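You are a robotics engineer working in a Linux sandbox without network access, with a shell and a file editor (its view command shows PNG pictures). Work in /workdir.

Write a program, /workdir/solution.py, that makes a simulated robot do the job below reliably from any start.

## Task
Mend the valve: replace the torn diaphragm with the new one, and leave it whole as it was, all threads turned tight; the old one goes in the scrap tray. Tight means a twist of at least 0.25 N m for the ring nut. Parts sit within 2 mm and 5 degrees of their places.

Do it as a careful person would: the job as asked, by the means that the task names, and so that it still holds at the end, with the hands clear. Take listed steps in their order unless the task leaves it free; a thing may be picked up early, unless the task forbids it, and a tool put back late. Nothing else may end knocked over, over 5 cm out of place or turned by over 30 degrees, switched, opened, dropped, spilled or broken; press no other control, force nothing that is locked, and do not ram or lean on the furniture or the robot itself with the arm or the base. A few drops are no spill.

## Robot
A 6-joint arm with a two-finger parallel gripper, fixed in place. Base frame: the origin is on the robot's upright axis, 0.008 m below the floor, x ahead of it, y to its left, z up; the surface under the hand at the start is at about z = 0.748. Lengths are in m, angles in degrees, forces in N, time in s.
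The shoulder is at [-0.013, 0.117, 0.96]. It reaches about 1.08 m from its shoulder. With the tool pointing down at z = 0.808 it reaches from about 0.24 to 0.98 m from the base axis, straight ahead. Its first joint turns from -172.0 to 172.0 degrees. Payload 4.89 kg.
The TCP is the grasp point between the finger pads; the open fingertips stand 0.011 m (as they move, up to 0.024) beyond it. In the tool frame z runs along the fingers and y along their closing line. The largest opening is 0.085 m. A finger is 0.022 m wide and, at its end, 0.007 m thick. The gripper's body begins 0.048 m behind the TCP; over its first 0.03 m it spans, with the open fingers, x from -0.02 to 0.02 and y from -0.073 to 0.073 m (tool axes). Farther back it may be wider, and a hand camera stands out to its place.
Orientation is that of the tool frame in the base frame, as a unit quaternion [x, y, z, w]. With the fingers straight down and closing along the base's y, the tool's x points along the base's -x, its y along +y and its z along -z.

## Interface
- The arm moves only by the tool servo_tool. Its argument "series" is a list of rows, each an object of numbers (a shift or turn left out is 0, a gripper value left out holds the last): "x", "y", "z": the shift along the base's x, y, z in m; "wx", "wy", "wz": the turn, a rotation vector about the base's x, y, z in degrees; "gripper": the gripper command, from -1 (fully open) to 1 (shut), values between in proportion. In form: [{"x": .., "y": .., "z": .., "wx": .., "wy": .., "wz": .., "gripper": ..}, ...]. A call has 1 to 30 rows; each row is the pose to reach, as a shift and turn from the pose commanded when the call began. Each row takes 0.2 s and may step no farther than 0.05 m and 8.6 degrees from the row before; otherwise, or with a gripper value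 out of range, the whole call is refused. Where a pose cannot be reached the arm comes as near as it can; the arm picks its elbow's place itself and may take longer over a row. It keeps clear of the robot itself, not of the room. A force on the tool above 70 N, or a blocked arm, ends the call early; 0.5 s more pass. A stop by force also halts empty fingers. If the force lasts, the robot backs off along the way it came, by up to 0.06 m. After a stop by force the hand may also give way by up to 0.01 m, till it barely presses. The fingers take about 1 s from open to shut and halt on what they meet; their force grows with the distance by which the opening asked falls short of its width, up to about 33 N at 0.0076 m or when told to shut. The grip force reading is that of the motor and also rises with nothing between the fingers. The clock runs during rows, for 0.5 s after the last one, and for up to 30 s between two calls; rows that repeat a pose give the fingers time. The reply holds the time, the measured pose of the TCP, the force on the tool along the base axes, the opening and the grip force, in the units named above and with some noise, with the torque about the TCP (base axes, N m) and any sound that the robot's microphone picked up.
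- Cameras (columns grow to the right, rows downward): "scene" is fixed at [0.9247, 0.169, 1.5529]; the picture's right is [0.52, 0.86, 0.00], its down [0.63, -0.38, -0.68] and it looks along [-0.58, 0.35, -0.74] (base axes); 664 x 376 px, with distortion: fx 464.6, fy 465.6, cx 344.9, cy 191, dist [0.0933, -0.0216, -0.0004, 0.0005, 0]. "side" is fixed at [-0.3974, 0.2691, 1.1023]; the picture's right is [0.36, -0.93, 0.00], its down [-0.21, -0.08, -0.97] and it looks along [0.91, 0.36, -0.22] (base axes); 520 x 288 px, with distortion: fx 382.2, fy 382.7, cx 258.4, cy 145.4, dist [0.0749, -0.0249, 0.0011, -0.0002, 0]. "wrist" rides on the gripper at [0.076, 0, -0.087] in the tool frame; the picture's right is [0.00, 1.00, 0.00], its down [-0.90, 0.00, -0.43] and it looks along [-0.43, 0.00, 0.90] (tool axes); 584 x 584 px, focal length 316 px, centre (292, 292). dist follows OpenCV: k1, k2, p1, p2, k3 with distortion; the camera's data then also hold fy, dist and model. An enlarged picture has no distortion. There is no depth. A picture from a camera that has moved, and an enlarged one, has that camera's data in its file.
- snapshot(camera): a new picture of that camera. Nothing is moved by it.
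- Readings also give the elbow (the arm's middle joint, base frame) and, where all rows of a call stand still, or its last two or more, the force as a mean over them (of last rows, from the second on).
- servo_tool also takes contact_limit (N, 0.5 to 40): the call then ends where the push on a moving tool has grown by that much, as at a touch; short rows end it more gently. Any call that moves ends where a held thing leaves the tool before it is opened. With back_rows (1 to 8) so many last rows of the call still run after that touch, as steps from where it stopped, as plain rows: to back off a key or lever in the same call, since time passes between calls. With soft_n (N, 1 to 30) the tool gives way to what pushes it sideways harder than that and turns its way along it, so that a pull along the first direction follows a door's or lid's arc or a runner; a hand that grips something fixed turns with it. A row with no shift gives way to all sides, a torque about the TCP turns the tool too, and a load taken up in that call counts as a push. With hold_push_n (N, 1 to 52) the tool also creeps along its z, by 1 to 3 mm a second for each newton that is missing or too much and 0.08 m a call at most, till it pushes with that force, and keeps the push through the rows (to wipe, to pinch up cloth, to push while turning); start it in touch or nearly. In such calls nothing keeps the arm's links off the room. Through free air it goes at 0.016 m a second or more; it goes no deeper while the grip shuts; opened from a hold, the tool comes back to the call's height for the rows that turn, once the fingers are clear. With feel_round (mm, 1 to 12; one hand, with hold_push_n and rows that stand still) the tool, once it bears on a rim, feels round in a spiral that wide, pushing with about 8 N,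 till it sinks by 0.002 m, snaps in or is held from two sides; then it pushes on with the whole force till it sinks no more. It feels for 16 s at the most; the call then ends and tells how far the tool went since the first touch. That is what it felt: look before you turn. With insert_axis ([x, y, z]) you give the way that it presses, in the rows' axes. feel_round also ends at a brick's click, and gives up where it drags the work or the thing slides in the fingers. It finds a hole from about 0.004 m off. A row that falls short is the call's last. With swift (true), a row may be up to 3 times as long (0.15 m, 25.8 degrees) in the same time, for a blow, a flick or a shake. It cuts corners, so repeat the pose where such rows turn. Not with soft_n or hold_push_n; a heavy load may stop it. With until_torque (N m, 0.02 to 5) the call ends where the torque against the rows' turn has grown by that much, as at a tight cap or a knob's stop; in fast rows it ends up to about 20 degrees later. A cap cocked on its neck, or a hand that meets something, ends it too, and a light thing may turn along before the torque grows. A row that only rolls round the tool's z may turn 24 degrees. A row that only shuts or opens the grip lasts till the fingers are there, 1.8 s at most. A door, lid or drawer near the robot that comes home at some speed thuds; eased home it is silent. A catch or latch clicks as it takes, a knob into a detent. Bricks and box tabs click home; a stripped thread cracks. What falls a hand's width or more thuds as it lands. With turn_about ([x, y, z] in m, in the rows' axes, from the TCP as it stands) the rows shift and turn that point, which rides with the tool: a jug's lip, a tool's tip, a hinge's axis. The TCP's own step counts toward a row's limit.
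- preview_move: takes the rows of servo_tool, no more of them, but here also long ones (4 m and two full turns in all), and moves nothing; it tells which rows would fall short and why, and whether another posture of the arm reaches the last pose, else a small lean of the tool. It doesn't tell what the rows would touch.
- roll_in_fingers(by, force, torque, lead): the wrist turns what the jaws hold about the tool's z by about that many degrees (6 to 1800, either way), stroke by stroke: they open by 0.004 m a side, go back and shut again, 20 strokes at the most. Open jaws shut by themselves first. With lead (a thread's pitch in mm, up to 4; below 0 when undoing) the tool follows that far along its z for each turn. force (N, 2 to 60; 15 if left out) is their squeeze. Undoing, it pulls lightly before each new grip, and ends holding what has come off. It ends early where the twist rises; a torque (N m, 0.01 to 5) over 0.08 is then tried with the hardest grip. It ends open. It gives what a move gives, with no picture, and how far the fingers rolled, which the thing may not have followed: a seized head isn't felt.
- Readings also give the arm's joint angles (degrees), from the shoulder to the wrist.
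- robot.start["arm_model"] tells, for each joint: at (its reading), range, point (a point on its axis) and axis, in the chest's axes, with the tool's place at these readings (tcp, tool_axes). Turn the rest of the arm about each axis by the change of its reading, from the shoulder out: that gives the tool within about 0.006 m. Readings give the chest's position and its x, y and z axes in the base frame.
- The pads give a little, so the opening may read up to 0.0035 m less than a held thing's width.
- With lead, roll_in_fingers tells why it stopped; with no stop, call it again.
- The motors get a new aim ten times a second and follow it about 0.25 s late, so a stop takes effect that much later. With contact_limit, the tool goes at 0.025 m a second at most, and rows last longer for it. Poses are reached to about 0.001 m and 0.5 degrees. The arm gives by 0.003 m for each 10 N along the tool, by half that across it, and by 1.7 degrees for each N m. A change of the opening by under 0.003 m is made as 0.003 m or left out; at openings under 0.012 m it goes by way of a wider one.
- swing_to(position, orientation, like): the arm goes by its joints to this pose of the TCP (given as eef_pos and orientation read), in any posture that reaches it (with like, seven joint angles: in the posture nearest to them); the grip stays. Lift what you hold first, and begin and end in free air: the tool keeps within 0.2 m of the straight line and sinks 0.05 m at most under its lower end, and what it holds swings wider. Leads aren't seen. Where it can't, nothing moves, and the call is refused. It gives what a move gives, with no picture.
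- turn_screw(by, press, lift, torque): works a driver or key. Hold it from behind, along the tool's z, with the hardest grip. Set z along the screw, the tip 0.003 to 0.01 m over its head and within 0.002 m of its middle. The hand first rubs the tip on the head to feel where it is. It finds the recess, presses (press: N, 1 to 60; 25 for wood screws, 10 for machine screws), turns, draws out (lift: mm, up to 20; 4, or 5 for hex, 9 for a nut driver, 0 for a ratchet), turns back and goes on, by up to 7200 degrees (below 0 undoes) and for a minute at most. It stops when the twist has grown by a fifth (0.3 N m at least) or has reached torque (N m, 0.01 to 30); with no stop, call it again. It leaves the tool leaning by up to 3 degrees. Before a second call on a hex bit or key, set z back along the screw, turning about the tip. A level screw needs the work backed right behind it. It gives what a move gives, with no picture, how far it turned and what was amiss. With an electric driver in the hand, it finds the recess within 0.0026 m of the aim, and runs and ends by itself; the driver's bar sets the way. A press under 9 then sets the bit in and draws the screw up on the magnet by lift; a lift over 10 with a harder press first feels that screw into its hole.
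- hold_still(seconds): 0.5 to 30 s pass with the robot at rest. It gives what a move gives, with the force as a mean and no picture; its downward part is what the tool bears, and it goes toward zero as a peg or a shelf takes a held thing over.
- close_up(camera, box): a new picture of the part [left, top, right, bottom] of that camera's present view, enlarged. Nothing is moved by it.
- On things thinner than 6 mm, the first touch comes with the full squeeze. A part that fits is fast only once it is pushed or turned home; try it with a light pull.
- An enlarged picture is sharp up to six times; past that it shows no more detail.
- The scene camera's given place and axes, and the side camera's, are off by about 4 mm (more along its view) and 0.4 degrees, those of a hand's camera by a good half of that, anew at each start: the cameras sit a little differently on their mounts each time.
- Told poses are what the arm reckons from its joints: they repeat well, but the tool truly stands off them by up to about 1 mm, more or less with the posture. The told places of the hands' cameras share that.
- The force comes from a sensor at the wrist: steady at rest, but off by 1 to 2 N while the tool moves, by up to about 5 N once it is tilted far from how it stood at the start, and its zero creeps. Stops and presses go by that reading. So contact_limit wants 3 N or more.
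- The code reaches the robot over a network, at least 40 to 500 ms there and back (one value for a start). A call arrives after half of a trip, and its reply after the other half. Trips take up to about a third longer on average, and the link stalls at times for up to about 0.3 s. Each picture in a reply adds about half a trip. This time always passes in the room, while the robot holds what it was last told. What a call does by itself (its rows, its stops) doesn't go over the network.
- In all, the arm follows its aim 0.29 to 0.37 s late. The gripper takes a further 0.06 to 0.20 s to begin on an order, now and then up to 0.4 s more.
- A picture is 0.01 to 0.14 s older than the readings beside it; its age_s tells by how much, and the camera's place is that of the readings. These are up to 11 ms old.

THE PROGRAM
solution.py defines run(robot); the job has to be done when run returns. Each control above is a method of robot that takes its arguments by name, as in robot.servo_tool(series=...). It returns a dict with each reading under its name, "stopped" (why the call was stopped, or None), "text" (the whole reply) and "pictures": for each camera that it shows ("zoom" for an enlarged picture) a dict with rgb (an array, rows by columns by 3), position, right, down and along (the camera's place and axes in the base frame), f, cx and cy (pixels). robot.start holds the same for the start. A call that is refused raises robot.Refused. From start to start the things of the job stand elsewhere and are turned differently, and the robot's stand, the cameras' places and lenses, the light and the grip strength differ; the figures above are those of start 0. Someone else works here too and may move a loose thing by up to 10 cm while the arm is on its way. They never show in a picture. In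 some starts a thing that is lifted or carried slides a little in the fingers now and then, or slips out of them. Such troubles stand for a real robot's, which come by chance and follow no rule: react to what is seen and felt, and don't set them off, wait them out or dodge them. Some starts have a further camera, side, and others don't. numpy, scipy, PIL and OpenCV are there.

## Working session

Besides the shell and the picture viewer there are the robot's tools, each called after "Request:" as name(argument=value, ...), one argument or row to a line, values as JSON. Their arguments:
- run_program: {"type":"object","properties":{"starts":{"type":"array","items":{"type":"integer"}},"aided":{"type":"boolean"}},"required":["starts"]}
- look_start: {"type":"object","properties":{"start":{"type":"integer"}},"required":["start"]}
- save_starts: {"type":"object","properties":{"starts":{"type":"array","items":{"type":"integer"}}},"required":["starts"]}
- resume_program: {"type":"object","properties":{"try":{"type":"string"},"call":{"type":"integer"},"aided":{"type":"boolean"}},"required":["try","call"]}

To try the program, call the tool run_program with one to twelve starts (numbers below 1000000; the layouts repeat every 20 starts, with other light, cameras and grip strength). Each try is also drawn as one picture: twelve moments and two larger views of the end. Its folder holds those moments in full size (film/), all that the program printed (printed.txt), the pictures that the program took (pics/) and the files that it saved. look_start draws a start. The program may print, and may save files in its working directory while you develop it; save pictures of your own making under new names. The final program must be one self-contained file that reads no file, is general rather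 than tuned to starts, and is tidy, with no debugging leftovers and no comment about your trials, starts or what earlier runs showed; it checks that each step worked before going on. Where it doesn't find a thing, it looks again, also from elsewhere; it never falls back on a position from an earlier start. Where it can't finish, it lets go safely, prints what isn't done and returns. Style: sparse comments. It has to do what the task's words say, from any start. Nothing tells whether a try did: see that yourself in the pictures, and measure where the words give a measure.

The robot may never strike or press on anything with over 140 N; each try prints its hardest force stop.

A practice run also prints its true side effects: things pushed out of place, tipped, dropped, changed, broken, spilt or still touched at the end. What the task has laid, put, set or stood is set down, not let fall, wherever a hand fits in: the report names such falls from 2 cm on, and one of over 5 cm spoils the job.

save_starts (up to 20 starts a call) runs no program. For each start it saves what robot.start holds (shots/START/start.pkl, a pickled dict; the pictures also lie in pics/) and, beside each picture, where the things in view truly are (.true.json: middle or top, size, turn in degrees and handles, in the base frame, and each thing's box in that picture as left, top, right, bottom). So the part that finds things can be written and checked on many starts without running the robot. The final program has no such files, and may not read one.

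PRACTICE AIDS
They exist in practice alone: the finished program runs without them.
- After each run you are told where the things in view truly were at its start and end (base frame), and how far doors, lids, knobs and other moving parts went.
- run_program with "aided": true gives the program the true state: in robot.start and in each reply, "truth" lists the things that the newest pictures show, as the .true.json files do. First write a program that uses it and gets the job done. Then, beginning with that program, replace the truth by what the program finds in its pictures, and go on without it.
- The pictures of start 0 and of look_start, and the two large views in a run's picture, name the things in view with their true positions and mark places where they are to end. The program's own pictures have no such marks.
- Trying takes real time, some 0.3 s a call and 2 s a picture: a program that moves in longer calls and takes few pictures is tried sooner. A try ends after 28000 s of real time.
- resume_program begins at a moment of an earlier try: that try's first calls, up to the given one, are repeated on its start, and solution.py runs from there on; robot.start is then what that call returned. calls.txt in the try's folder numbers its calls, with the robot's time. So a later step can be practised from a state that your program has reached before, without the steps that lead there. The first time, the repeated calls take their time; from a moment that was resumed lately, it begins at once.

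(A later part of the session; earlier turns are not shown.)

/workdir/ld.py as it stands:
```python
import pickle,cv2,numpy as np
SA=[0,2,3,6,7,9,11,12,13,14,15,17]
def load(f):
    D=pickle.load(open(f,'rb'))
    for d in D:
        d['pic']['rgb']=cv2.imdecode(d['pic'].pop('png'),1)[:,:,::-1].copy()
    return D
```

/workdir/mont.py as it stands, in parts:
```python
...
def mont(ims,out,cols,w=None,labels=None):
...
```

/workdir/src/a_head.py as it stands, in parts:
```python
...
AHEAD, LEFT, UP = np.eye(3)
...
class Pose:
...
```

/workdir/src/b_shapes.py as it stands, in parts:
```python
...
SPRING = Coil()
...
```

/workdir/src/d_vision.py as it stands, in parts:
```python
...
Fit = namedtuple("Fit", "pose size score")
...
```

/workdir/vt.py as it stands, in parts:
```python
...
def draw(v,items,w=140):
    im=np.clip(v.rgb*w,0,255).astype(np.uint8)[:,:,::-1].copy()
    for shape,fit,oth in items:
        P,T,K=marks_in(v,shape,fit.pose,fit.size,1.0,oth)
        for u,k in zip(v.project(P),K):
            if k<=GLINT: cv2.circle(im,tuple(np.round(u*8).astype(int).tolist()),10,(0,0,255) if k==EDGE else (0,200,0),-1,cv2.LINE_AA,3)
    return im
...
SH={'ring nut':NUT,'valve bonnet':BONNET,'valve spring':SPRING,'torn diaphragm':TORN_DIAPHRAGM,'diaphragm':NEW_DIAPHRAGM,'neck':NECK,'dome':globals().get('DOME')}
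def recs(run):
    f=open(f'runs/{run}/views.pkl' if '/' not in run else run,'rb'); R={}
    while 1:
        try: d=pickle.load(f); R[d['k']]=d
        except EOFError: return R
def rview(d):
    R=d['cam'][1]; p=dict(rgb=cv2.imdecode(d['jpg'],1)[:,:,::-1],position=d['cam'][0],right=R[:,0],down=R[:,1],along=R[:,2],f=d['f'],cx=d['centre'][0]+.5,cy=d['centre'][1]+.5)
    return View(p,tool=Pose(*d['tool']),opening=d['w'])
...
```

```bash
cd /workdir && cat > lg.sh <<'E'
#!/bin/bash
# lg.sh run from to [pattern]
awk -v a=$2 -v b=$3 '$1>=a && $1<=b' runs/$1/log.txt | sed -E 's/^ *([0-9]+) +[0-9]+ +/\1 /; s/\{.contact_limit.: ([0-9]+)\.0\}/c\1/; s/ size [0-9.]+//; s/ +/ /g; s/\[ /[/g; s/ \]/]/g; s/, / /g; s/stopped in row/row/' | grep -E "${4:-.}" | cut -c1-${5:-200}
E
chmod +x lg.sh; for s in 0 13 6 3; do echo == $s; ./lg.sh 009_start$s 0 2000 'in hand|hand (dia|torn|valve spring)|!!|(spring|diaphragm) 2' | head -42; done
```

```text
== 0
47 * 13 fit diaphragm 2 score 0.86 at [230.84 -61.95 -61.53] tilt 20.9 err [0.1 0.44 0.73] 21 
191 * in hand True [0.25 -0.09 25.53] [0.03 -0.4] -> [-0.01 0.54 29.03] [0.04 -0.57] err [-0.51 0.76 0.03] 0
221 * in hand True [0.34 -0.17 59.54] [-0.22 0.07] -> [0.15 0.12 59.47] [-0.17 0.1] err [0.24 0.1 -0.04] 0
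238 * 21 fit valve spring 2 score 0.61 at [1.34 0.02 0.56] tilt 4.6 err [0.66 0.11 0.98] 0 
260 * 22 hand valve spring 1 score 0.54 at [-101.97 -108.31 -47.03] tilt 18.1 err [5.98 6.38 -7.09] 3 
260 * in hand True [0.15 0.27 32.55] [0.03 0.02] -> [-10.98 0.18 37.7] [18.11 -0.06] err [5.98 6.38 -7.09] 3
276 * 24 fit torn diaphragm 2 score 0.77 at [0.11 0.03 -4.39] tilt 0.5 err [0.36 0.03 -0.28] 0 
292 * 25 hand torn diaphragm 1 score 0.46 at [-196.8 17.52 -39.46] tilt 4.6 err [3.71 5.49 -10.38] 0 
292 * in hand True [0.27 0.05 36.33] [-0.15 -0.69] -> [-4.64 -0.51 46.89] [-4.4 -0.08] err [3.71 5.49 -10.38] 0
308 * 27 fit torn diaphragm 2 score 0.81 at [-204.23 8.42 -54.65] tilt 0.1 err [-0.06 0.44 -0.53] 0 
318 * 29 fit diaphragm 2 score 0.70 at [231.11 -62.06 -61.76] tilt 20.7 err [0.37 0.37 0.52] 21 
339 * 30 hand diaphragm 1 score 0.42 at [2.04 2.43 17.27] tilt 0.2 err [2.23 2.46 -4.62] 1 
339 * in hand True [-0.26 0.29 36.17] [0.1 -0.86] -> [-3.27 -0.14 40.57] [-0.32 -0.13] err [2.23 2.46 -4.62] 1
355 * 31 hand diaphragm 1 score 0.43 at [-0.09 0.16 22.8] tilt 1.0 err [2.22 2.31 -4.08] 2 
355 * in hand True [-3.27 -0.14 40.57] [-0.32 -0.13] -> [-2.86 -0.1 40.17] [-1.12 -0.11] err [2.24 2.33 -4.12] 2
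371 * 32 hand diaphragm 1 score 0.45 at [4.29 3.73 13.76] tilt 9.8 err [4.86 5.19 -13.31] 1 
371 * in hand True [-2.86 -0.1 40.17] [-1.12 -0.11] -> [-2.4 -0.14 39.25] [-0.64 -0.03] err [2.25 2.19 -3.14] 1
388 * 33 hand diaphragm 1 score 0.43 at [5.27 4.67 14.4] tilt 17.0 err [2.74 4. -12.05] 2 
388 * in hand True [-2.4 -0.14 39.25] [-0.64 -0.03] -> [-2.03 -0.19 39.29] [-2.76 0.01] err [1.36 2.34 -3.49] 2
396 * 34 hand diaphragm 1 score 0.46 at [2.84 4.52 12.08] tilt 8.9 err [4.6 5.06 -12.96] 1 
396 * in hand True [-2.03 -0.19 39.29] [-2.76 0.01] -> [-1.85 -0.44 39.52] [-3.84 0.05] err [1.67 1.65 -3.36] 1
412 * 35 hand diaphragm 1 score 0.44 at [0.13 1.83 22.04] tilt 1.4 err [2.04 2.63 -3.85] 1 
412 * in hand True [-1.85 -0.44 39.52] [-3.84 0.05] -> [-2.26 -0.25 39.63] [-2.48 0.07] err [1.77 2.32 -3.34] 1
428 !! lower_in Setback('the new diaphragm does not go in')
435 * 36 hand diaphragm 1 score 0.41 at [210.08 -49.49 -49.2] tilt 19.9 err [3.45 3.24 -11.86] 1 
435 * in hand True [-2.26 -0.25 39.63] [-2.48 0.07] -> [-7.93 0.05 47.52] [17.12 0.02] err [3.45 3.24 -11.86] 1
466 * 39 fit diaphragm 2 score 0.86 at [200.86 -54.6 -58.97] tilt 31.5 err [-0.82 0.64 0.23] 32 
481 * 40 hand diaphragm 1 score 0.44 at [2.35 2.04 17.49] tilt 1.3 err [2.72 3.24 -4.4] 1 
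481 * in hand True [0.2 -0.21 36.47] [-0.05 -0.29] -> [-0.53 -0.43 37.13] [-0.73 -0.02] err [0.81 0.95 -0.28] 1
497 * 41 hand diaphragm 1 score 0.43 at [5.07 5.19 8.87] tilt 2.5 err [5.79 5.82 -14.03] 1 
497 * in hand True [-0.53 -0.43 37.13] [-0.73 -0.02] -> [-0.12 -0.28 36.77] [0.15 0.07] err [0.36 0.71 -0.22] 1
522 * 43 fit diaphragm 2 score 0.81 at [-0.52 0.32 -3.96] tilt 0.4 err [-0.28 0.33 0.15] 0 
529 * 45 fit valve spring 2 score 0.59 at [-117.87 -123.54 -67.23] tilt 0.2 err [-0.69 0.47 1.22] 0 
547 * 46 hand valve spring 1 score 0.54 at [6.18 6.76 31.65] tilt 17.8 err [4.12 4.51 -5.39] 0 
547 * in hand True [-0.09 -0.09 32.66] [-0.07 -0.13] -> [-9.69 -0.11 38.61] [17.36 -0.] err [4.12 4.51 -5.39] 0
547 !! lower_in Setback('the spring does not go in')
555 * 47 hand valve spring 1 score 0.53 at [-108.53 -115.25 -45.32] tilt 2.2 err [4.32 3.52 -10.87] 18 
555 * in hand True [-9.69 -0.11 38.61] [17.36 -0.] -> [-12.36 -0.46 41.46] [19.65 0.16] err [4.32 3.52 -10.87] 18
576 * 49 fit valve spring 2 score 0.59 at [-119.37 -122.66 -67.32] tilt 0.8 err [-0.1 0.42 1.13] 0 
596 * 50 hand valve spring 1 score 0.55 at [9.37 9.11 31.54] tilt 25.0 err [6.44 6.04 -6.98] 0 
596 * in hand True [0.49 -0.01 33.05] [-0.78 -0.51] -> [-12.51 -0.23 39.41] [24.15 -0.06] err [6.44 6.04 -6.98] 0
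596 !! lower_in Setback('the spring does not go in')
== 13
42 * 14 fit diaphragm 2 score 0.84 at [265.27 14.85 -58.74] tilt 0.0 err [-0.49 0.05 0.38] 0 
57 * 15 hand diaphragm 1 score 0.34 at [19.38 -108.49 -45.94] tilt 4.6 err [7.75 7.1 -2.86] 0 
57 * in hand False [12.57 0.61 31.86] [-38.32 -0.33] -> [12.57 0.61 31.86] [-38.32 -0.33] err [-1.09 0.25 0.58] 0
72 * 17 fit diaphragm 2 score 0.85 at [11.36 -114.86 -68.1] tilt 0.0 err [-0.41 0.33 0.02] 0 
189 * in hand True [0.41 -0.92 24.9] [-0.07 0.02] -> [-0.51 -0.08 26.25] [0.54 0.28] err [-0.11 0.54 -0.25] 0
224 * in hand True [0.02 0.08 60.12] [-0.08 -0.07] -> [-0.33 0.01 60.42] [0.03 0.03] err [0.11 0.17 0.48] 0
239 * 25 fit valve spring 2 score 0.59 at [0.31 0.06 0.28] tilt 0.9 err [0.37 0.29 0.67] 0 
257 * 26 hand valve spring 1 score 0.51 at [-200.37 -121.61 -53.82] tilt 21.3 err [5.81 10.34 -11.15] 1 
257 * in hand True [-0.13 0.23 33.08] [0.49 0.51] -> [-15.74 0.23 43.65] [21.63 -0.08] err [5.81 10.34 -11.15] 1
273 * 28 fit torn diaphragm 2 score 0.71 at [-0.56 -0.2 -2.97] tilt 0.6 err [-0.2 0.05 1.15] 0 
295 * 29 hand torn diaphragm 1 score 0.46 at [-192.99 7.43 -34.06] tilt 1.7 err [0.95 3.35 -2.94] 1 
295 * in hand True [0.47 0.06 36.73] [-0.67 -0.16] -> [-1.1 0.29 39.18] [-0.71 -0.05] err [-0.09 1.91 -1.18] 1
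309 * 31 fit torn diaphragm 2 score 0.74 at [-195.42 2.94 -55.64] tilt 0.1 err [-0.2 0.14 -0.52] 0 
316 * 33 fit diaphragm 2 score 0.85 at [11.24 -114.93 -67.67] tilt 0.0 err [-0.52 0.27 0.45] 0 
335 * 34 hand diaphragm 1 score 0.46 at [6.67 6.57 11.02] tilt 16.7 err [3.29 4.01 -11.41] 0 
335 * in hand True [-0.21 0.79 37.43] [0.06 -0.11] -> [-0.96 0.7 38.48] [-0.46 -0.11] err [-0.08 1.03 -0.19] 0
351 * 36 fit diaphragm 2 score 0.77 at [0.24 -0.8 -3.86] tilt 0.3 err [-0.46 0.45 0.26] 0 
357 * 38 fit valve spring 2 score 0.61 at [-217.9 -148.04 -68.11] tilt 0.4 err [0.4 0.19 0.27] 0 
370 * 39 hand valve spring 1 score 0.54 at [8.53 8.68 33.19] tilt 23.9 err [5.83 5.77 -5.33] 0 
370 * in hand True [-0.16 0.22 33.28] [-0.35 -0.17] -> [-12.67 0.09 37.98] [23.2 -0.08] err [5.83 5.77 -5.33] 0
370 !! lower_in Setback('the spring does not go in')
378 * 40 hand valve spring 1 score 0.51 at [8.8 -118.4 -34.94] tilt 1.6 err [0.25 0.99 -0.56] 24 
378 * in hand True [-12.67 0.09 37.98] [23.2 -0.08] -> [-4.78 0.07 32.38] [22.02 0.07] err [0.25 0.99 -0.56] 24
396 * 42 fit valve spring 2 score 0.51 at [2.75 -120.96 -67.51] tilt 0.3 err [0. 0.29 0.88] 0 
415 * 43 hand valve spring 1 score 0.54 at [7.11 6.45 34.18] tilt 17.9 err [4.04 4.37 -3.94] 0 
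415 * in hand True [-0.18 0.45 33.37] [-0.14 0.18] -> [-9.78 0.26 37.97] [17.61 0.1] err [4.04 4.37 -3.94] 0
415 !! lower_in Setback('the spring does not go in')
423 * 44 hand valve spring 1 score 0.50 at [9.57 -117.3 -38.38] tilt 4.1 err [1.17 0.47 -0.02] 18 
423 * in hand True [-9.78 0.26 37.97] [17.61 0.1] -> [-5.86 0.4 33.59] [21.69 0.02] err [1.17 0.47 -0.02] 18
440 * 46 fit valve spring 2 score 0.55 at [-0.37 -119.41 -67.54] tilt 0.8 err [0. -0.22 0.84] 0 
452 * 47 hand valve spring 1 score 0.56 at [8.51 8.74 31.61] tilt 22.6 err [5.92 7.03 -6.81] 0 
452 * in hand True [0.41 0.64 33.] [-0.63 -0.68] -> [-12.34 0.46 40.21] [21.79 0.06] err [5.92 7.03 -6.81] 0
452 !! lower_in Setback('the spring does not go in')
460 * 48 hand valve spring 1 score 0.50 at [15.37 -112.76 -42.11] tilt 19.2 err [4.79 4.42 -9.31] 22 
460 * in hand True [-12.34 0.46 40.21] [21.79 0.06] -> [-16.32 0.27 37.6] [37.91 0.13] err [4.79 4.42 -9.31] 22
== 6
49 * 13 fit diaphragm 2 score 0.80 at [178.27 -94.76 -73.21] tilt 0.2 err [0.89 0.27 -0.69] 0 
163 * in hand True [0.48 -0.19 25.03] [-0.03 0.05] -> [0. 0.09 26.83] [0.17 0.4] err [1.16 -0.26 0.15] 0
195 * in hand True [0.34 0.19 63.19] [0.07 -0.09] -> [0.54 -0.24 62.63] [0.07 -0.] err [0.59 -0.3 -0.26] 0
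212 * 21 fit valve spring 2 score 0.58 at [1.26 0.95 1.31] tilt 5.4 err [1. 0.45 1.88] 0 
235 * 22 hand valve spring 1 score 0.52 at [106.67 -174.67 -44.01] tilt 23.1 err [1.46 0.29 3.71] 6 
235 * in hand True [-0.53 0.31 33.47] [-0.28 0.06] -> [-4.3 -0.17 30.99] [22.31 -0.15] err [1.46 0.29 3.71] 6
251 * 24 fit torn diaphragm 2 score 0.72 at [0.12 0.1 -4.86] tilt 0.2 err [0.79 0.11 -0.34] 0 
275 * 25 hand torn diaphragm 1 score 0.44 at [-217.16 1.11 -43.71] tilt 3.6 err [3.04 5.42 -10.22] 0 
275 * in hand True [0.66 -0.23 37.63] [-0.11 -0.16] -> [-5.63 -0.27 47.21] [3.33 0.07] err [3.04 5.42 -10.22] 0
292 * 27 fit torn diaphragm 2 score 0.75 at [-223.72 -8.63 -59.02] tilt 0.2 err [0.96 0.43 0.5] 0 
302 * 29 fit diaphragm 2 score 0.85 at [178.14 -94.72 -72.78] tilt 0.1 err [0.76 0.31 -0.27] 0 
324 * 30 hand diaphragm 1 score 0.48 at [7.19 8.87 -4.29] tilt 6.9 err [8.98 10.17 -26.87] 1 
324 * in hand True [0.38 0.34 37.45] [-0.11 -0.5] -> [-11.41 0.42 64.11] [-6.61 0.22] err [8.98 10.17 -26.87] 1
353 * 33 fit diaphragm 2 score 0.85 at [-4.89 -6.33 5.29] tilt 32.3 err [0.39 -0.32 0.62] 33 
353 !! put_in Setback('the new diaphragm is not on its seat')
365 * 35 fit diaphragm 2 score 0.85 at [-4.8 -6.22 5.2] tilt 32.3 err [0.48 -0.22 0.53] 33 
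386 * 36 hand diaphragm 1 score 0.47 at [4.63 5.38 14.24] tilt 20.1 err [1.99 1.9 -8.1] 0 
386 * in hand True [-0.44 -0.12 37.46] [0.05 0.11] -> [-7.37 -0.08 46.02] [19.73 0.08] err [1.99 1.9 -8.1] 0
386 !! lower_in Setback('the new diaphragm does not go in')
394 * 37 hand diaphragm 1 score 0.48 at [148.33 -39.34 -60.35] tilt 0.4 err [0.91 -0.36 -22.83] 20 
394 * in hand True [-7.37 -0.08 46.02] [19.73 0.08] -> [-13.19 -0.35 58.69] [19.56 0.] err [0.91 -0.36 -22.83] 20
426 * 40 fit diaphragm 2 score 0.81 at [143.16 -44.07 -62.92] tilt 32.4 err [0.62 -0.52 0.41] 32 
448 * 41 hand diaphragm 1 score 0.50 at [5.75 6.74 8.84] tilt 11.8 err [5.52 4.6 -13.94] 1 
448 * in hand True [-0.03 -0.37 37.36] [-0.14 0.02] -> [-9.71 -0.32 51.53] [11.77 -0.15] err [5.52 4.6 -13.94] 1
470 * 44 fit diaphragm 2 score 0.88 at [-2.99 -2.06 3.22] tilt 23.1 err [0.08 0.3 0.61] 23 
470 !! put_in Setback('the new diaphragm is not on its seat')
== 3
46 * 13 fit diaphragm 2 score 0.78 at [157.37 17.33 -66.87] tilt 0.2 err [0.43 -0.75 -0.71] 0 
70 * 14 hand diaphragm 1 score 0.40 at [2.66 -113.82 -67.22] tilt 7.3 err [3.64 0.53 -16.18] 0 
70 * in hand True [-7.24 0.6 37.46] [19.29 -0.09] -> [-14.73 0.28 50.76] [12.53 0.15] err [3.64 0.53 -16.18] 0
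76 !! set_down Setback('the new diaphragm did not touch down where it should')
84 * 15 hand diaphragm 1 score 0.44 at [-1.2 -113.69 -41.09] tilt 11.2 err [0.39 -0.27 -5.22] 7 
84 * in hand True [-14.73 0.28 50.76] [12.53 0.15] -> [-14.37 0.46 50.25] [12.34 0.14] err [4.28 2.5 -14.39] 7
105 * 17 fit diaphragm 2 score 0.78 at [-4.42 -114.54 -76.5] tilt 0.4 err [-0.42 -0.55 -1.34] 0 
243 * in hand True [0.43 0.58 29.52] [-0.24 0.15] -> [0.57 0.18 30.96] [0.21 -0.83] err [-0.29 -0.28 -0.28] 1
274 * in hand True [0.18 -0.01 65.59] [-0.22 0.08] -> [0.2 -0.18 65.26] [-0.35 0.15] err [-0.31 -0.41 -0.98] 0
289 * 25 fit valve spring 2 score 0.62 at [1.4 -0.07 0.33] tilt 3.5 err [0.79 -1.02 -0.63] 0 
299 !! set_down Setback('there is no way to set the spring down')
308 * 26 hand valve spring 1 score 0.54 at [-212.51 -96.6 -59.76] tilt 27.7 err [9.32 7.77 -10.07] 3 
308 * in hand True [-0.21 0.23 34.06] [-0.05 -0.33] -> [-17.98 0.33 42.17] [26.38 -0.1] err [9.32 7.77 -10.07] 3
329 * 28 fit valve spring 2 score 0.54 at [-240.61 -121.42 -75.28] tilt 2.9 err [-0.07 -1.3 -0.24] 0 
336 * 30 fit torn diaphragm 2 score 0.69 at [0.15 -0.35 -4.24] tilt 0.3 err [0.33 -1.38 -1.07] 0 
352 * 31 hand torn diaphragm 1 score 0.53 at [-190.29 30.31 -60.71] tilt 11.9 err [6.71 6.98 -22.87] 0 
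352 * in hand True [0.21 0.25 38.96] [-0.22 -0.58] -> [-12.48 0.21 61.03] [11.33 0.01] err [6.71 6.98 -22.87] 0
359 !! set_down Setback('the torn diaphragm did not touch down where it should')
368 * 32 hand torn diaphragm 1 score 0.55 at [-69.17 -198.55 -55.51] tilt 4.5 err [3.99 1.93 -28.39] 12 
368 * in hand True [-12.48 0.21 61.03] [11.33 0.01] -> [-12.44 0.01 62.71] [9.6 -0.22] err [3.68 1.75 -26.25] 12
374 !! set_down Setback('the torn diaphragm did not touch down where it should')
382 * 33 hand torn diaphragm 1 score 0.55 at [-66.14 -198.2 -53.53] tilt 2.2 err [4.46 2.06 -28.38] 10 
382 * in hand True [-12.44 0.01 62.71] [9.6 -0.22] -> [-12.3 0.27 63.71] [7.47 -0.27] err [4.5 2.09 -26.6] 10
389 !! set_down Setback('the torn diaphragm did not touch down where it should')
397 * 34 hand torn diaphragm 1 score 0.55 at [-64.69 -199.28 -52.82] tilt 0.3 err [6.46 2.74 -28.66] 7 
397 * in hand True [-12.3 0.27 63.71] [7.47 -0.27] -> [-12.54 0.12 64.91] [6.75 -0.26] err [6.46 2.73 -28.48] 7
404 !! set_down Setback('the torn diaphragm did not touch down where it should')
412 * 35 hand torn diaphragm 1 score 0.54 at [-67.57 -197.95 -50.43] tilt 1.6 err [5.93 3.15 -27.27] 7 
412 * in hand True [-12.54 0.12 64.91] [6.75 -0.26] -> [-12.2 0.24 64.67] [6.51 -0.29] err [5.83 3.11 -27.66] 7
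418 !! set_down Setback('the torn diaphragm did not touch down where it should')
```

```bash
cd /workdir && mkdir -p keep/v && for r in runs/008* runs/009*; do cp $r/views.pkl keep/v/$(basename $r).pkl; done; cat > t1.py <<'E'
from vt import *
ims=[]
for run,ks in (('009_start0',(22,25,30,46)),('009_start6',(21,25,30,36)),('009_start13',(26,29,34,39))):
    R=recs(run)
    for k in ks:
        d=R[k]; S=SH[d['name']]; v=rview(d); P=Pose(np.array(d['truth']['centre'])-UP*S.height*d['size']/2)
        im=draw(v,[] if S is SPRING else [(S,Fit(P,d['size'],0),[])],220); ims.append(im[92:492,92:492])
mont(ims,'tmp/m.png',4,460)
E
python t1.py
```

```text
(no output)
```

View /workdir/tmp/m.png

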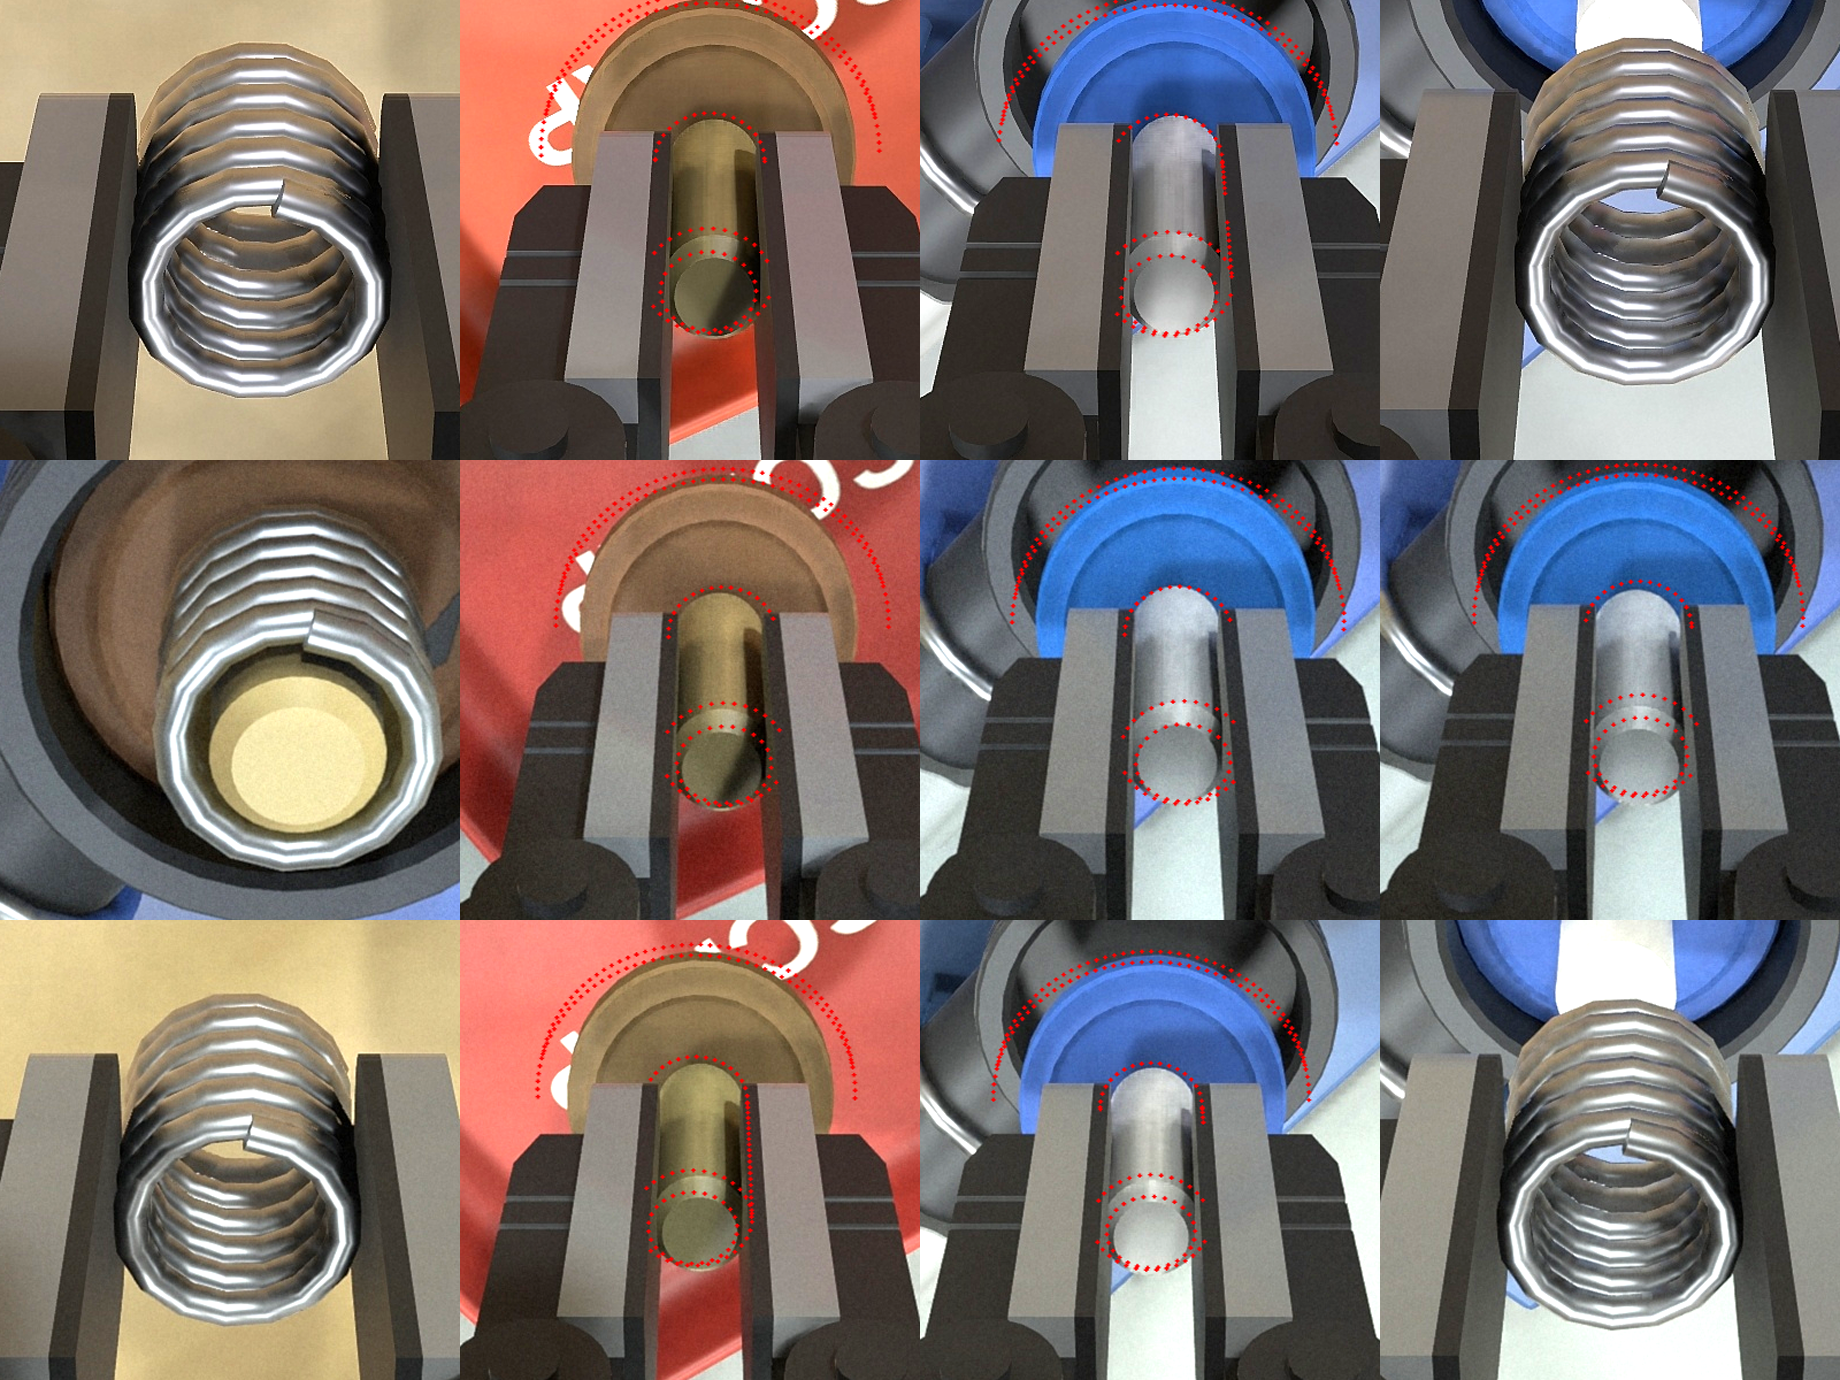

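```bash
cd /workdir && wc -l src/*.py && cat src/a_head.py src/b_shapes.py
```

```text
   92 src/a_head.py
  140 src/b_shapes.py
   72 src/c_robot.py
  216 src/d_vision.py
   76 src/e_arm.py
  163 src/f_bench.py
  444 src/g_job.py
   63 src/z_dev.py
 1266 total
"""Replace the torn diaphragm of a sprinkler valve.

From the body up, the valve stacks a diaphragm, a spring, a bonnet and a ring nut. Each part is
found by fitting its outline to close-ups of the hand camera, on the bench and in the fingers.
"""
from collections import namedtuple

import cv2
import numpy as np
from scipy.spatial.transform import Rotation

AHEAD, LEFT, UP = np.eye(3)
SURFACE = 0.75
WIDE = 0.085


class Setback(Exception):
    """A step went wrong and may be tried again."""


# ---------------------------------------------------------------- geometry

def norm(v):
    return np.linalg.norm(v, axis=-1)


def unit(v):
    return v / np.maximum(norm(v), 1e-12)[..., None]


def turn(vector):
    return Rotation.from_rotvec(vector, degrees=True).as_matrix()


def turn_vector(R):
    return Rotation.from_matrix(R).as_rotvec(degrees=True)


def angle(a, b):
    return float(np.degrees(np.arccos(np.clip(a @ b, -1, 1))))


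def swing(a, b):
    """The shortest turn that takes direction a to direction b."""
    axis = np.cross(a, b)
    return turn((unit(axis) if norm(axis) > 1e-9 else AHEAD) * angle(a, b))


def heading(degrees):
    return np.array([np.cos(np.radians(degrees)), np.sin(np.radians(degrees)), 0.0])


def bearing(v):
    return float(np.degrees(np.arctan2(v[1], v[0])))


def grid(half, step):
    """A level square of points round the origin."""
    ticks = np.arange(-round(half / step), round(half / step) + 1) * step
    return (ticks[:, None, None] * LEFT + ticks[None, :, None] * AHEAD).reshape(-1, 3)


def tilted(tilts, step):
    """Turns that tip the vertical by each of the tilts, to all sides."""
    return [turn(heading(side) * tilt) for tilt in tilts
            for side in np.linspace(0, 360, int(360 * np.sin(np.radians(tilt)) / step) + 1, endpoint=False)]


class Pose:
    def __init__(self, p, R=np.eye(3)):
        self.p, self.R = np.array(p, float), np.array(R, float)

    @property
    def z(self):
        return self.R[:, 2]

    def __mul__(self, other):
        return Pose(self.out(other.p), self.R @ other.R)

    def __add__(self, shift):
        return Pose(self.p + shift, self.R)

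    def inv(self):
        return Pose(-self.p @ self.R, self.R.T)

    def out(self, points):
        return np.asarray(points) @ self.R.T + self.p

    def into(self, points):
        return (points - self.p) @ self.R


# ---------------------------------------------------------------- the parts' shapes

EDGE, GLINT, BLUE, GREEN, DARK, GREY, TAN, BUSY, CALM = range(9)


def ring(r, h, count, start=0.0):
    a = start + np.arange(count) * 2 * np.pi / count
    return (np.stack([r * np.cos(a), r * np.sin(a), np.full(count, h)], 1),
            np.stack([-np.sin(a), np.cos(a), np.zeros(count)], 1))


class Turned:
    """A solid of revolution, in nominal millimetres; the true size is measured at run time.

    The profile runs anticlockwise: (radius, height, shows as an edge, colour of the next face).
    """
    spins, enough = (0,), 0.45

    def __init__(self, profile):
        self.profile = profile
        corners = np.array([v[:2] for v in profile], float)
        self.radius, self.height = corners.max(0)
        solid = np.zeros((1000, 320), np.uint8)
        cv2.fillPoly(solid, [np.round((corners + [0, 30]) * 10).astype(np.int32)], 1)
        self.solid = cv2.erode(solid, np.ones((3, 3), np.uint8)) > 0
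        self.hull = np.concatenate([ring(r, h, 24)[0] for r, h in corners])
        self.cache = {}

    def contains(self, X):
        r = np.minimum(np.hypot(X[..., 0], X[..., 1]) * 10 + 0.5, 319).astype(int)
        return self.solid[np.clip(X[..., 2] * 10 + 300.5, 0, 999).astype(int), r]

    def faces(self):
        return zip(self.profile, self.profile[1:] + self.profile[:1])

    def fixed_marks(self, step):
        marks = []
        for (r, h, sharp, colour), (r2, h2, _, _) in self.faces():
            if sharp:
                marks.append((*ring(r, h, max(12, int(6.3 * r / step))), EDGE))
            rows = int(np.hypot(r2 - r, h2 - h) / 5) + 1
            for t in (np.arange(rows) + 0.5) / rows if colour else ():
                middle = r + (r2 - r) * t
                marks.append((*ring(middle, h + (h2 - h) * t, int(middle) + 3, 9 * t), colour))
        return marks

    def limbs(self, eye, step):
        marks = []
        far, towards = np.hypot(eye[0], eye[1]), np.arctan2(eye[1], eye[0])
        for (r, h, _, _), (r2, h2, _, _) in self.faces():
            if h2 - h > 4 and abs(r2 - r) < 0.3 and far > r:
                z = np.arange(h + 0.7, h2 - 0.5, step)
                for a in towards + np.arccos(r / far) * np.array([-1, 1]):
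                    marks.append((np.outer(z, UP) + [r * np.cos(a), r * np.sin(a), 0],
                                  np.tile(UP, (len(z), 1)), EDGE))
        return marks

    def hides(self, points, eye):
        steps = np.r_[0.4:4:0.6, 4:self.radius + self.height:1.5]
        return self.contains(points[:, None] + unit(eye - points)[:, None] * steps[:, None]).any(1)

    def marks(self, eye, step):
        """The points that show from the eye: places, directions of their edges, and kinds."""
        if step not in self.cache:
            self.cache[step] = self.fixed_marks(step)
        marks = self.cache[step] + self.limbs(eye, step)
        points, along = (np.concatenate([m[i] for m in marks]) for i in (0, 1))
        kinds = np.concatenate([np.full(len(m[0]), m[2]) for m in marks])
        seen = ~self.hides(points, eye)
        return points[seen], along[seen], kinds[seen]


class Fluted(Turned):
    """A turned part with a scalloped rim."""
    FLUTES, CREST, DEPTH = 16, 27.55, 1.2
    spins = (0, 7.5, 15)

    def fixed_marks(self, step):
        a = np.arange(0, 2 * np.pi, step / self.CREST)
        r = self.CREST - self.DEPTH * np.abs(np.sin(a * self.FLUTES / 2)) ** 1.5
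        rim = np.stack([r * np.cos(a), r * np.sin(a), 0 * a], 1)
        along = unit(np.gradient(rim, axis=0))
        return super().fixed_marks(step) + [(rim + UP * h, along, EDGE) for h in (0.35, self.height - 0.35)]

    def limbs(self, eye, step):
        return []


class Coil(Turned):
    """A spring of bright wire with closed ends, which shows by the glint along the wire."""
    MEAN, WIRE = 7.98, 1.35
    TURNS, LEVELS = (0, 0.6, 5.49, 6.09), (1.35, 1.65, 19.0, 19.3)
    spins, enough = tuple(range(0, 360, 60)), 0.36

    def __init__(self):
        inner, outer, top = self.MEAN - self.WIRE, self.MEAN + self.WIRE, self.LEVELS[-1] + self.WIRE
        super().__init__([(inner, 0, 0, 0), (outer, 0, 0, 0), (outer, top, 0, 0), (inner, top, 0, 0)])

    def contains(self, X):
        phase = np.arctan2(X[..., 1], X[..., 0]) / (2 * np.pi) % 1
        lap = np.round(np.interp(X[..., 2], self.LEVELS, self.TURNS) - phase)
        lap = np.clip(lap, 0, np.floor(self.TURNS[-1] - phase))
        gap = X[..., 2] - np.interp(lap + phase, self.TURNS, self.LEVELS)
        return np.hypot(np.hypot(X[..., 0], X[..., 1]) - self.MEAN, gap) < self.WIRE - 0.1

    def marks(self, eye, step):
        a = np.arange(0, 2 * np.pi * self.TURNS[-1], step / self.MEAN)
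        wire = np.c_[self.MEAN * np.cos(a), self.MEAN * np.sin(a), np.interp(a / (2 * np.pi), self.TURNS, self.LEVELS)]
        along = unit(np.gradient(wire, axis=0))
        side = unit(np.cross(along, eye - wire)) * self.WIRE
        crest = wire + np.cross(side, along)
        rims = np.concatenate([wire + side, wire - side])
        outline = ~self.hides(rims, 2 * rims - eye)
        points = np.concatenate([crest, crest[::3], rims[outline]])
        along = np.concatenate([along, along[::3], np.tile(along, (2, 1))[outline]])
        kinds = np.repeat([GLINT, BUSY, EDGE], [len(crest), len(crest[::3]), outline.sum()])
        seen = ~self.hides(points, eye)
        return points[seen], along[seen], kinds[seen]


def diaphragm_shape(disc, stem):
    return Turned([(0, 0, 0, disc), (17.1, 0, 0, 0), (17.5, 0.55, 1, disc), (17.5, 3.1, 1, disc), (5.63, 3.8, 1, stem),
                   (5.64, 24.55, 1, 0), (4.2, 26.0, 1, stem), (0, 26.0, 0, 0)])


NEW_DIAPHRAGM = diaphragm_shape(BLUE, GREY)
TORN_DIAPHRAGM = diaphragm_shape(TAN, TAN)
SPRING = Coil()
BONNET = Turned([(0, 0, 0, 0), (17.6, 0.1, 1, GREEN), (17.6, 6.2, 0, GREEN), (21.92, 6.4, 1, 0), (21.92, 9.4, 1, GREEN),
                 (15.92, 9.8, 0, GREEN), (15.87, 26.68, 1, 0), (13.97, 28.6, 1, 0), (12.1, 28.95, 1, DARK),
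                 (12.1, 37.8, 0, 0), (12.36, 37.85, 1, GREY), (12.36, 48.8, 0, 0), (12.1, 49.09, 1, DARK),
                 (12.1, 57.03, 1, 0), (10.72, 58.47, 1, DARK), (4.65, 58.5, 0, 0), (4.65, 59.72, 1, 0),
                 (4.3, 60.1, 0, TAN), (0, 60.1, 0, 0)])
DOME = Turned([(0, 19, 0, 0), (15.9, 19, 0, GREEN)] + BONNET.profile[6:])
NUT = Fluted([(23.4, 0, 1, GREY), (26.4, 0, 0, GREY), (26.4, 18.6, 0, GREY), (16.77, 18.6, 1, 0),
              (16.77, 12.0, 0, 0), (23.4, 12.0, 0, 0)])
NECK = Turned([(0, -20, 0, 0), (22.45, -20, 0, DARK), (22.45, 5.7, 1, 0), (22.0, 6.2, 0, DARK), (19.1, 6.2, 1, 0),
               (19.1, -3.9, 0, 0), (0, -3.9, 0, 0)])
```

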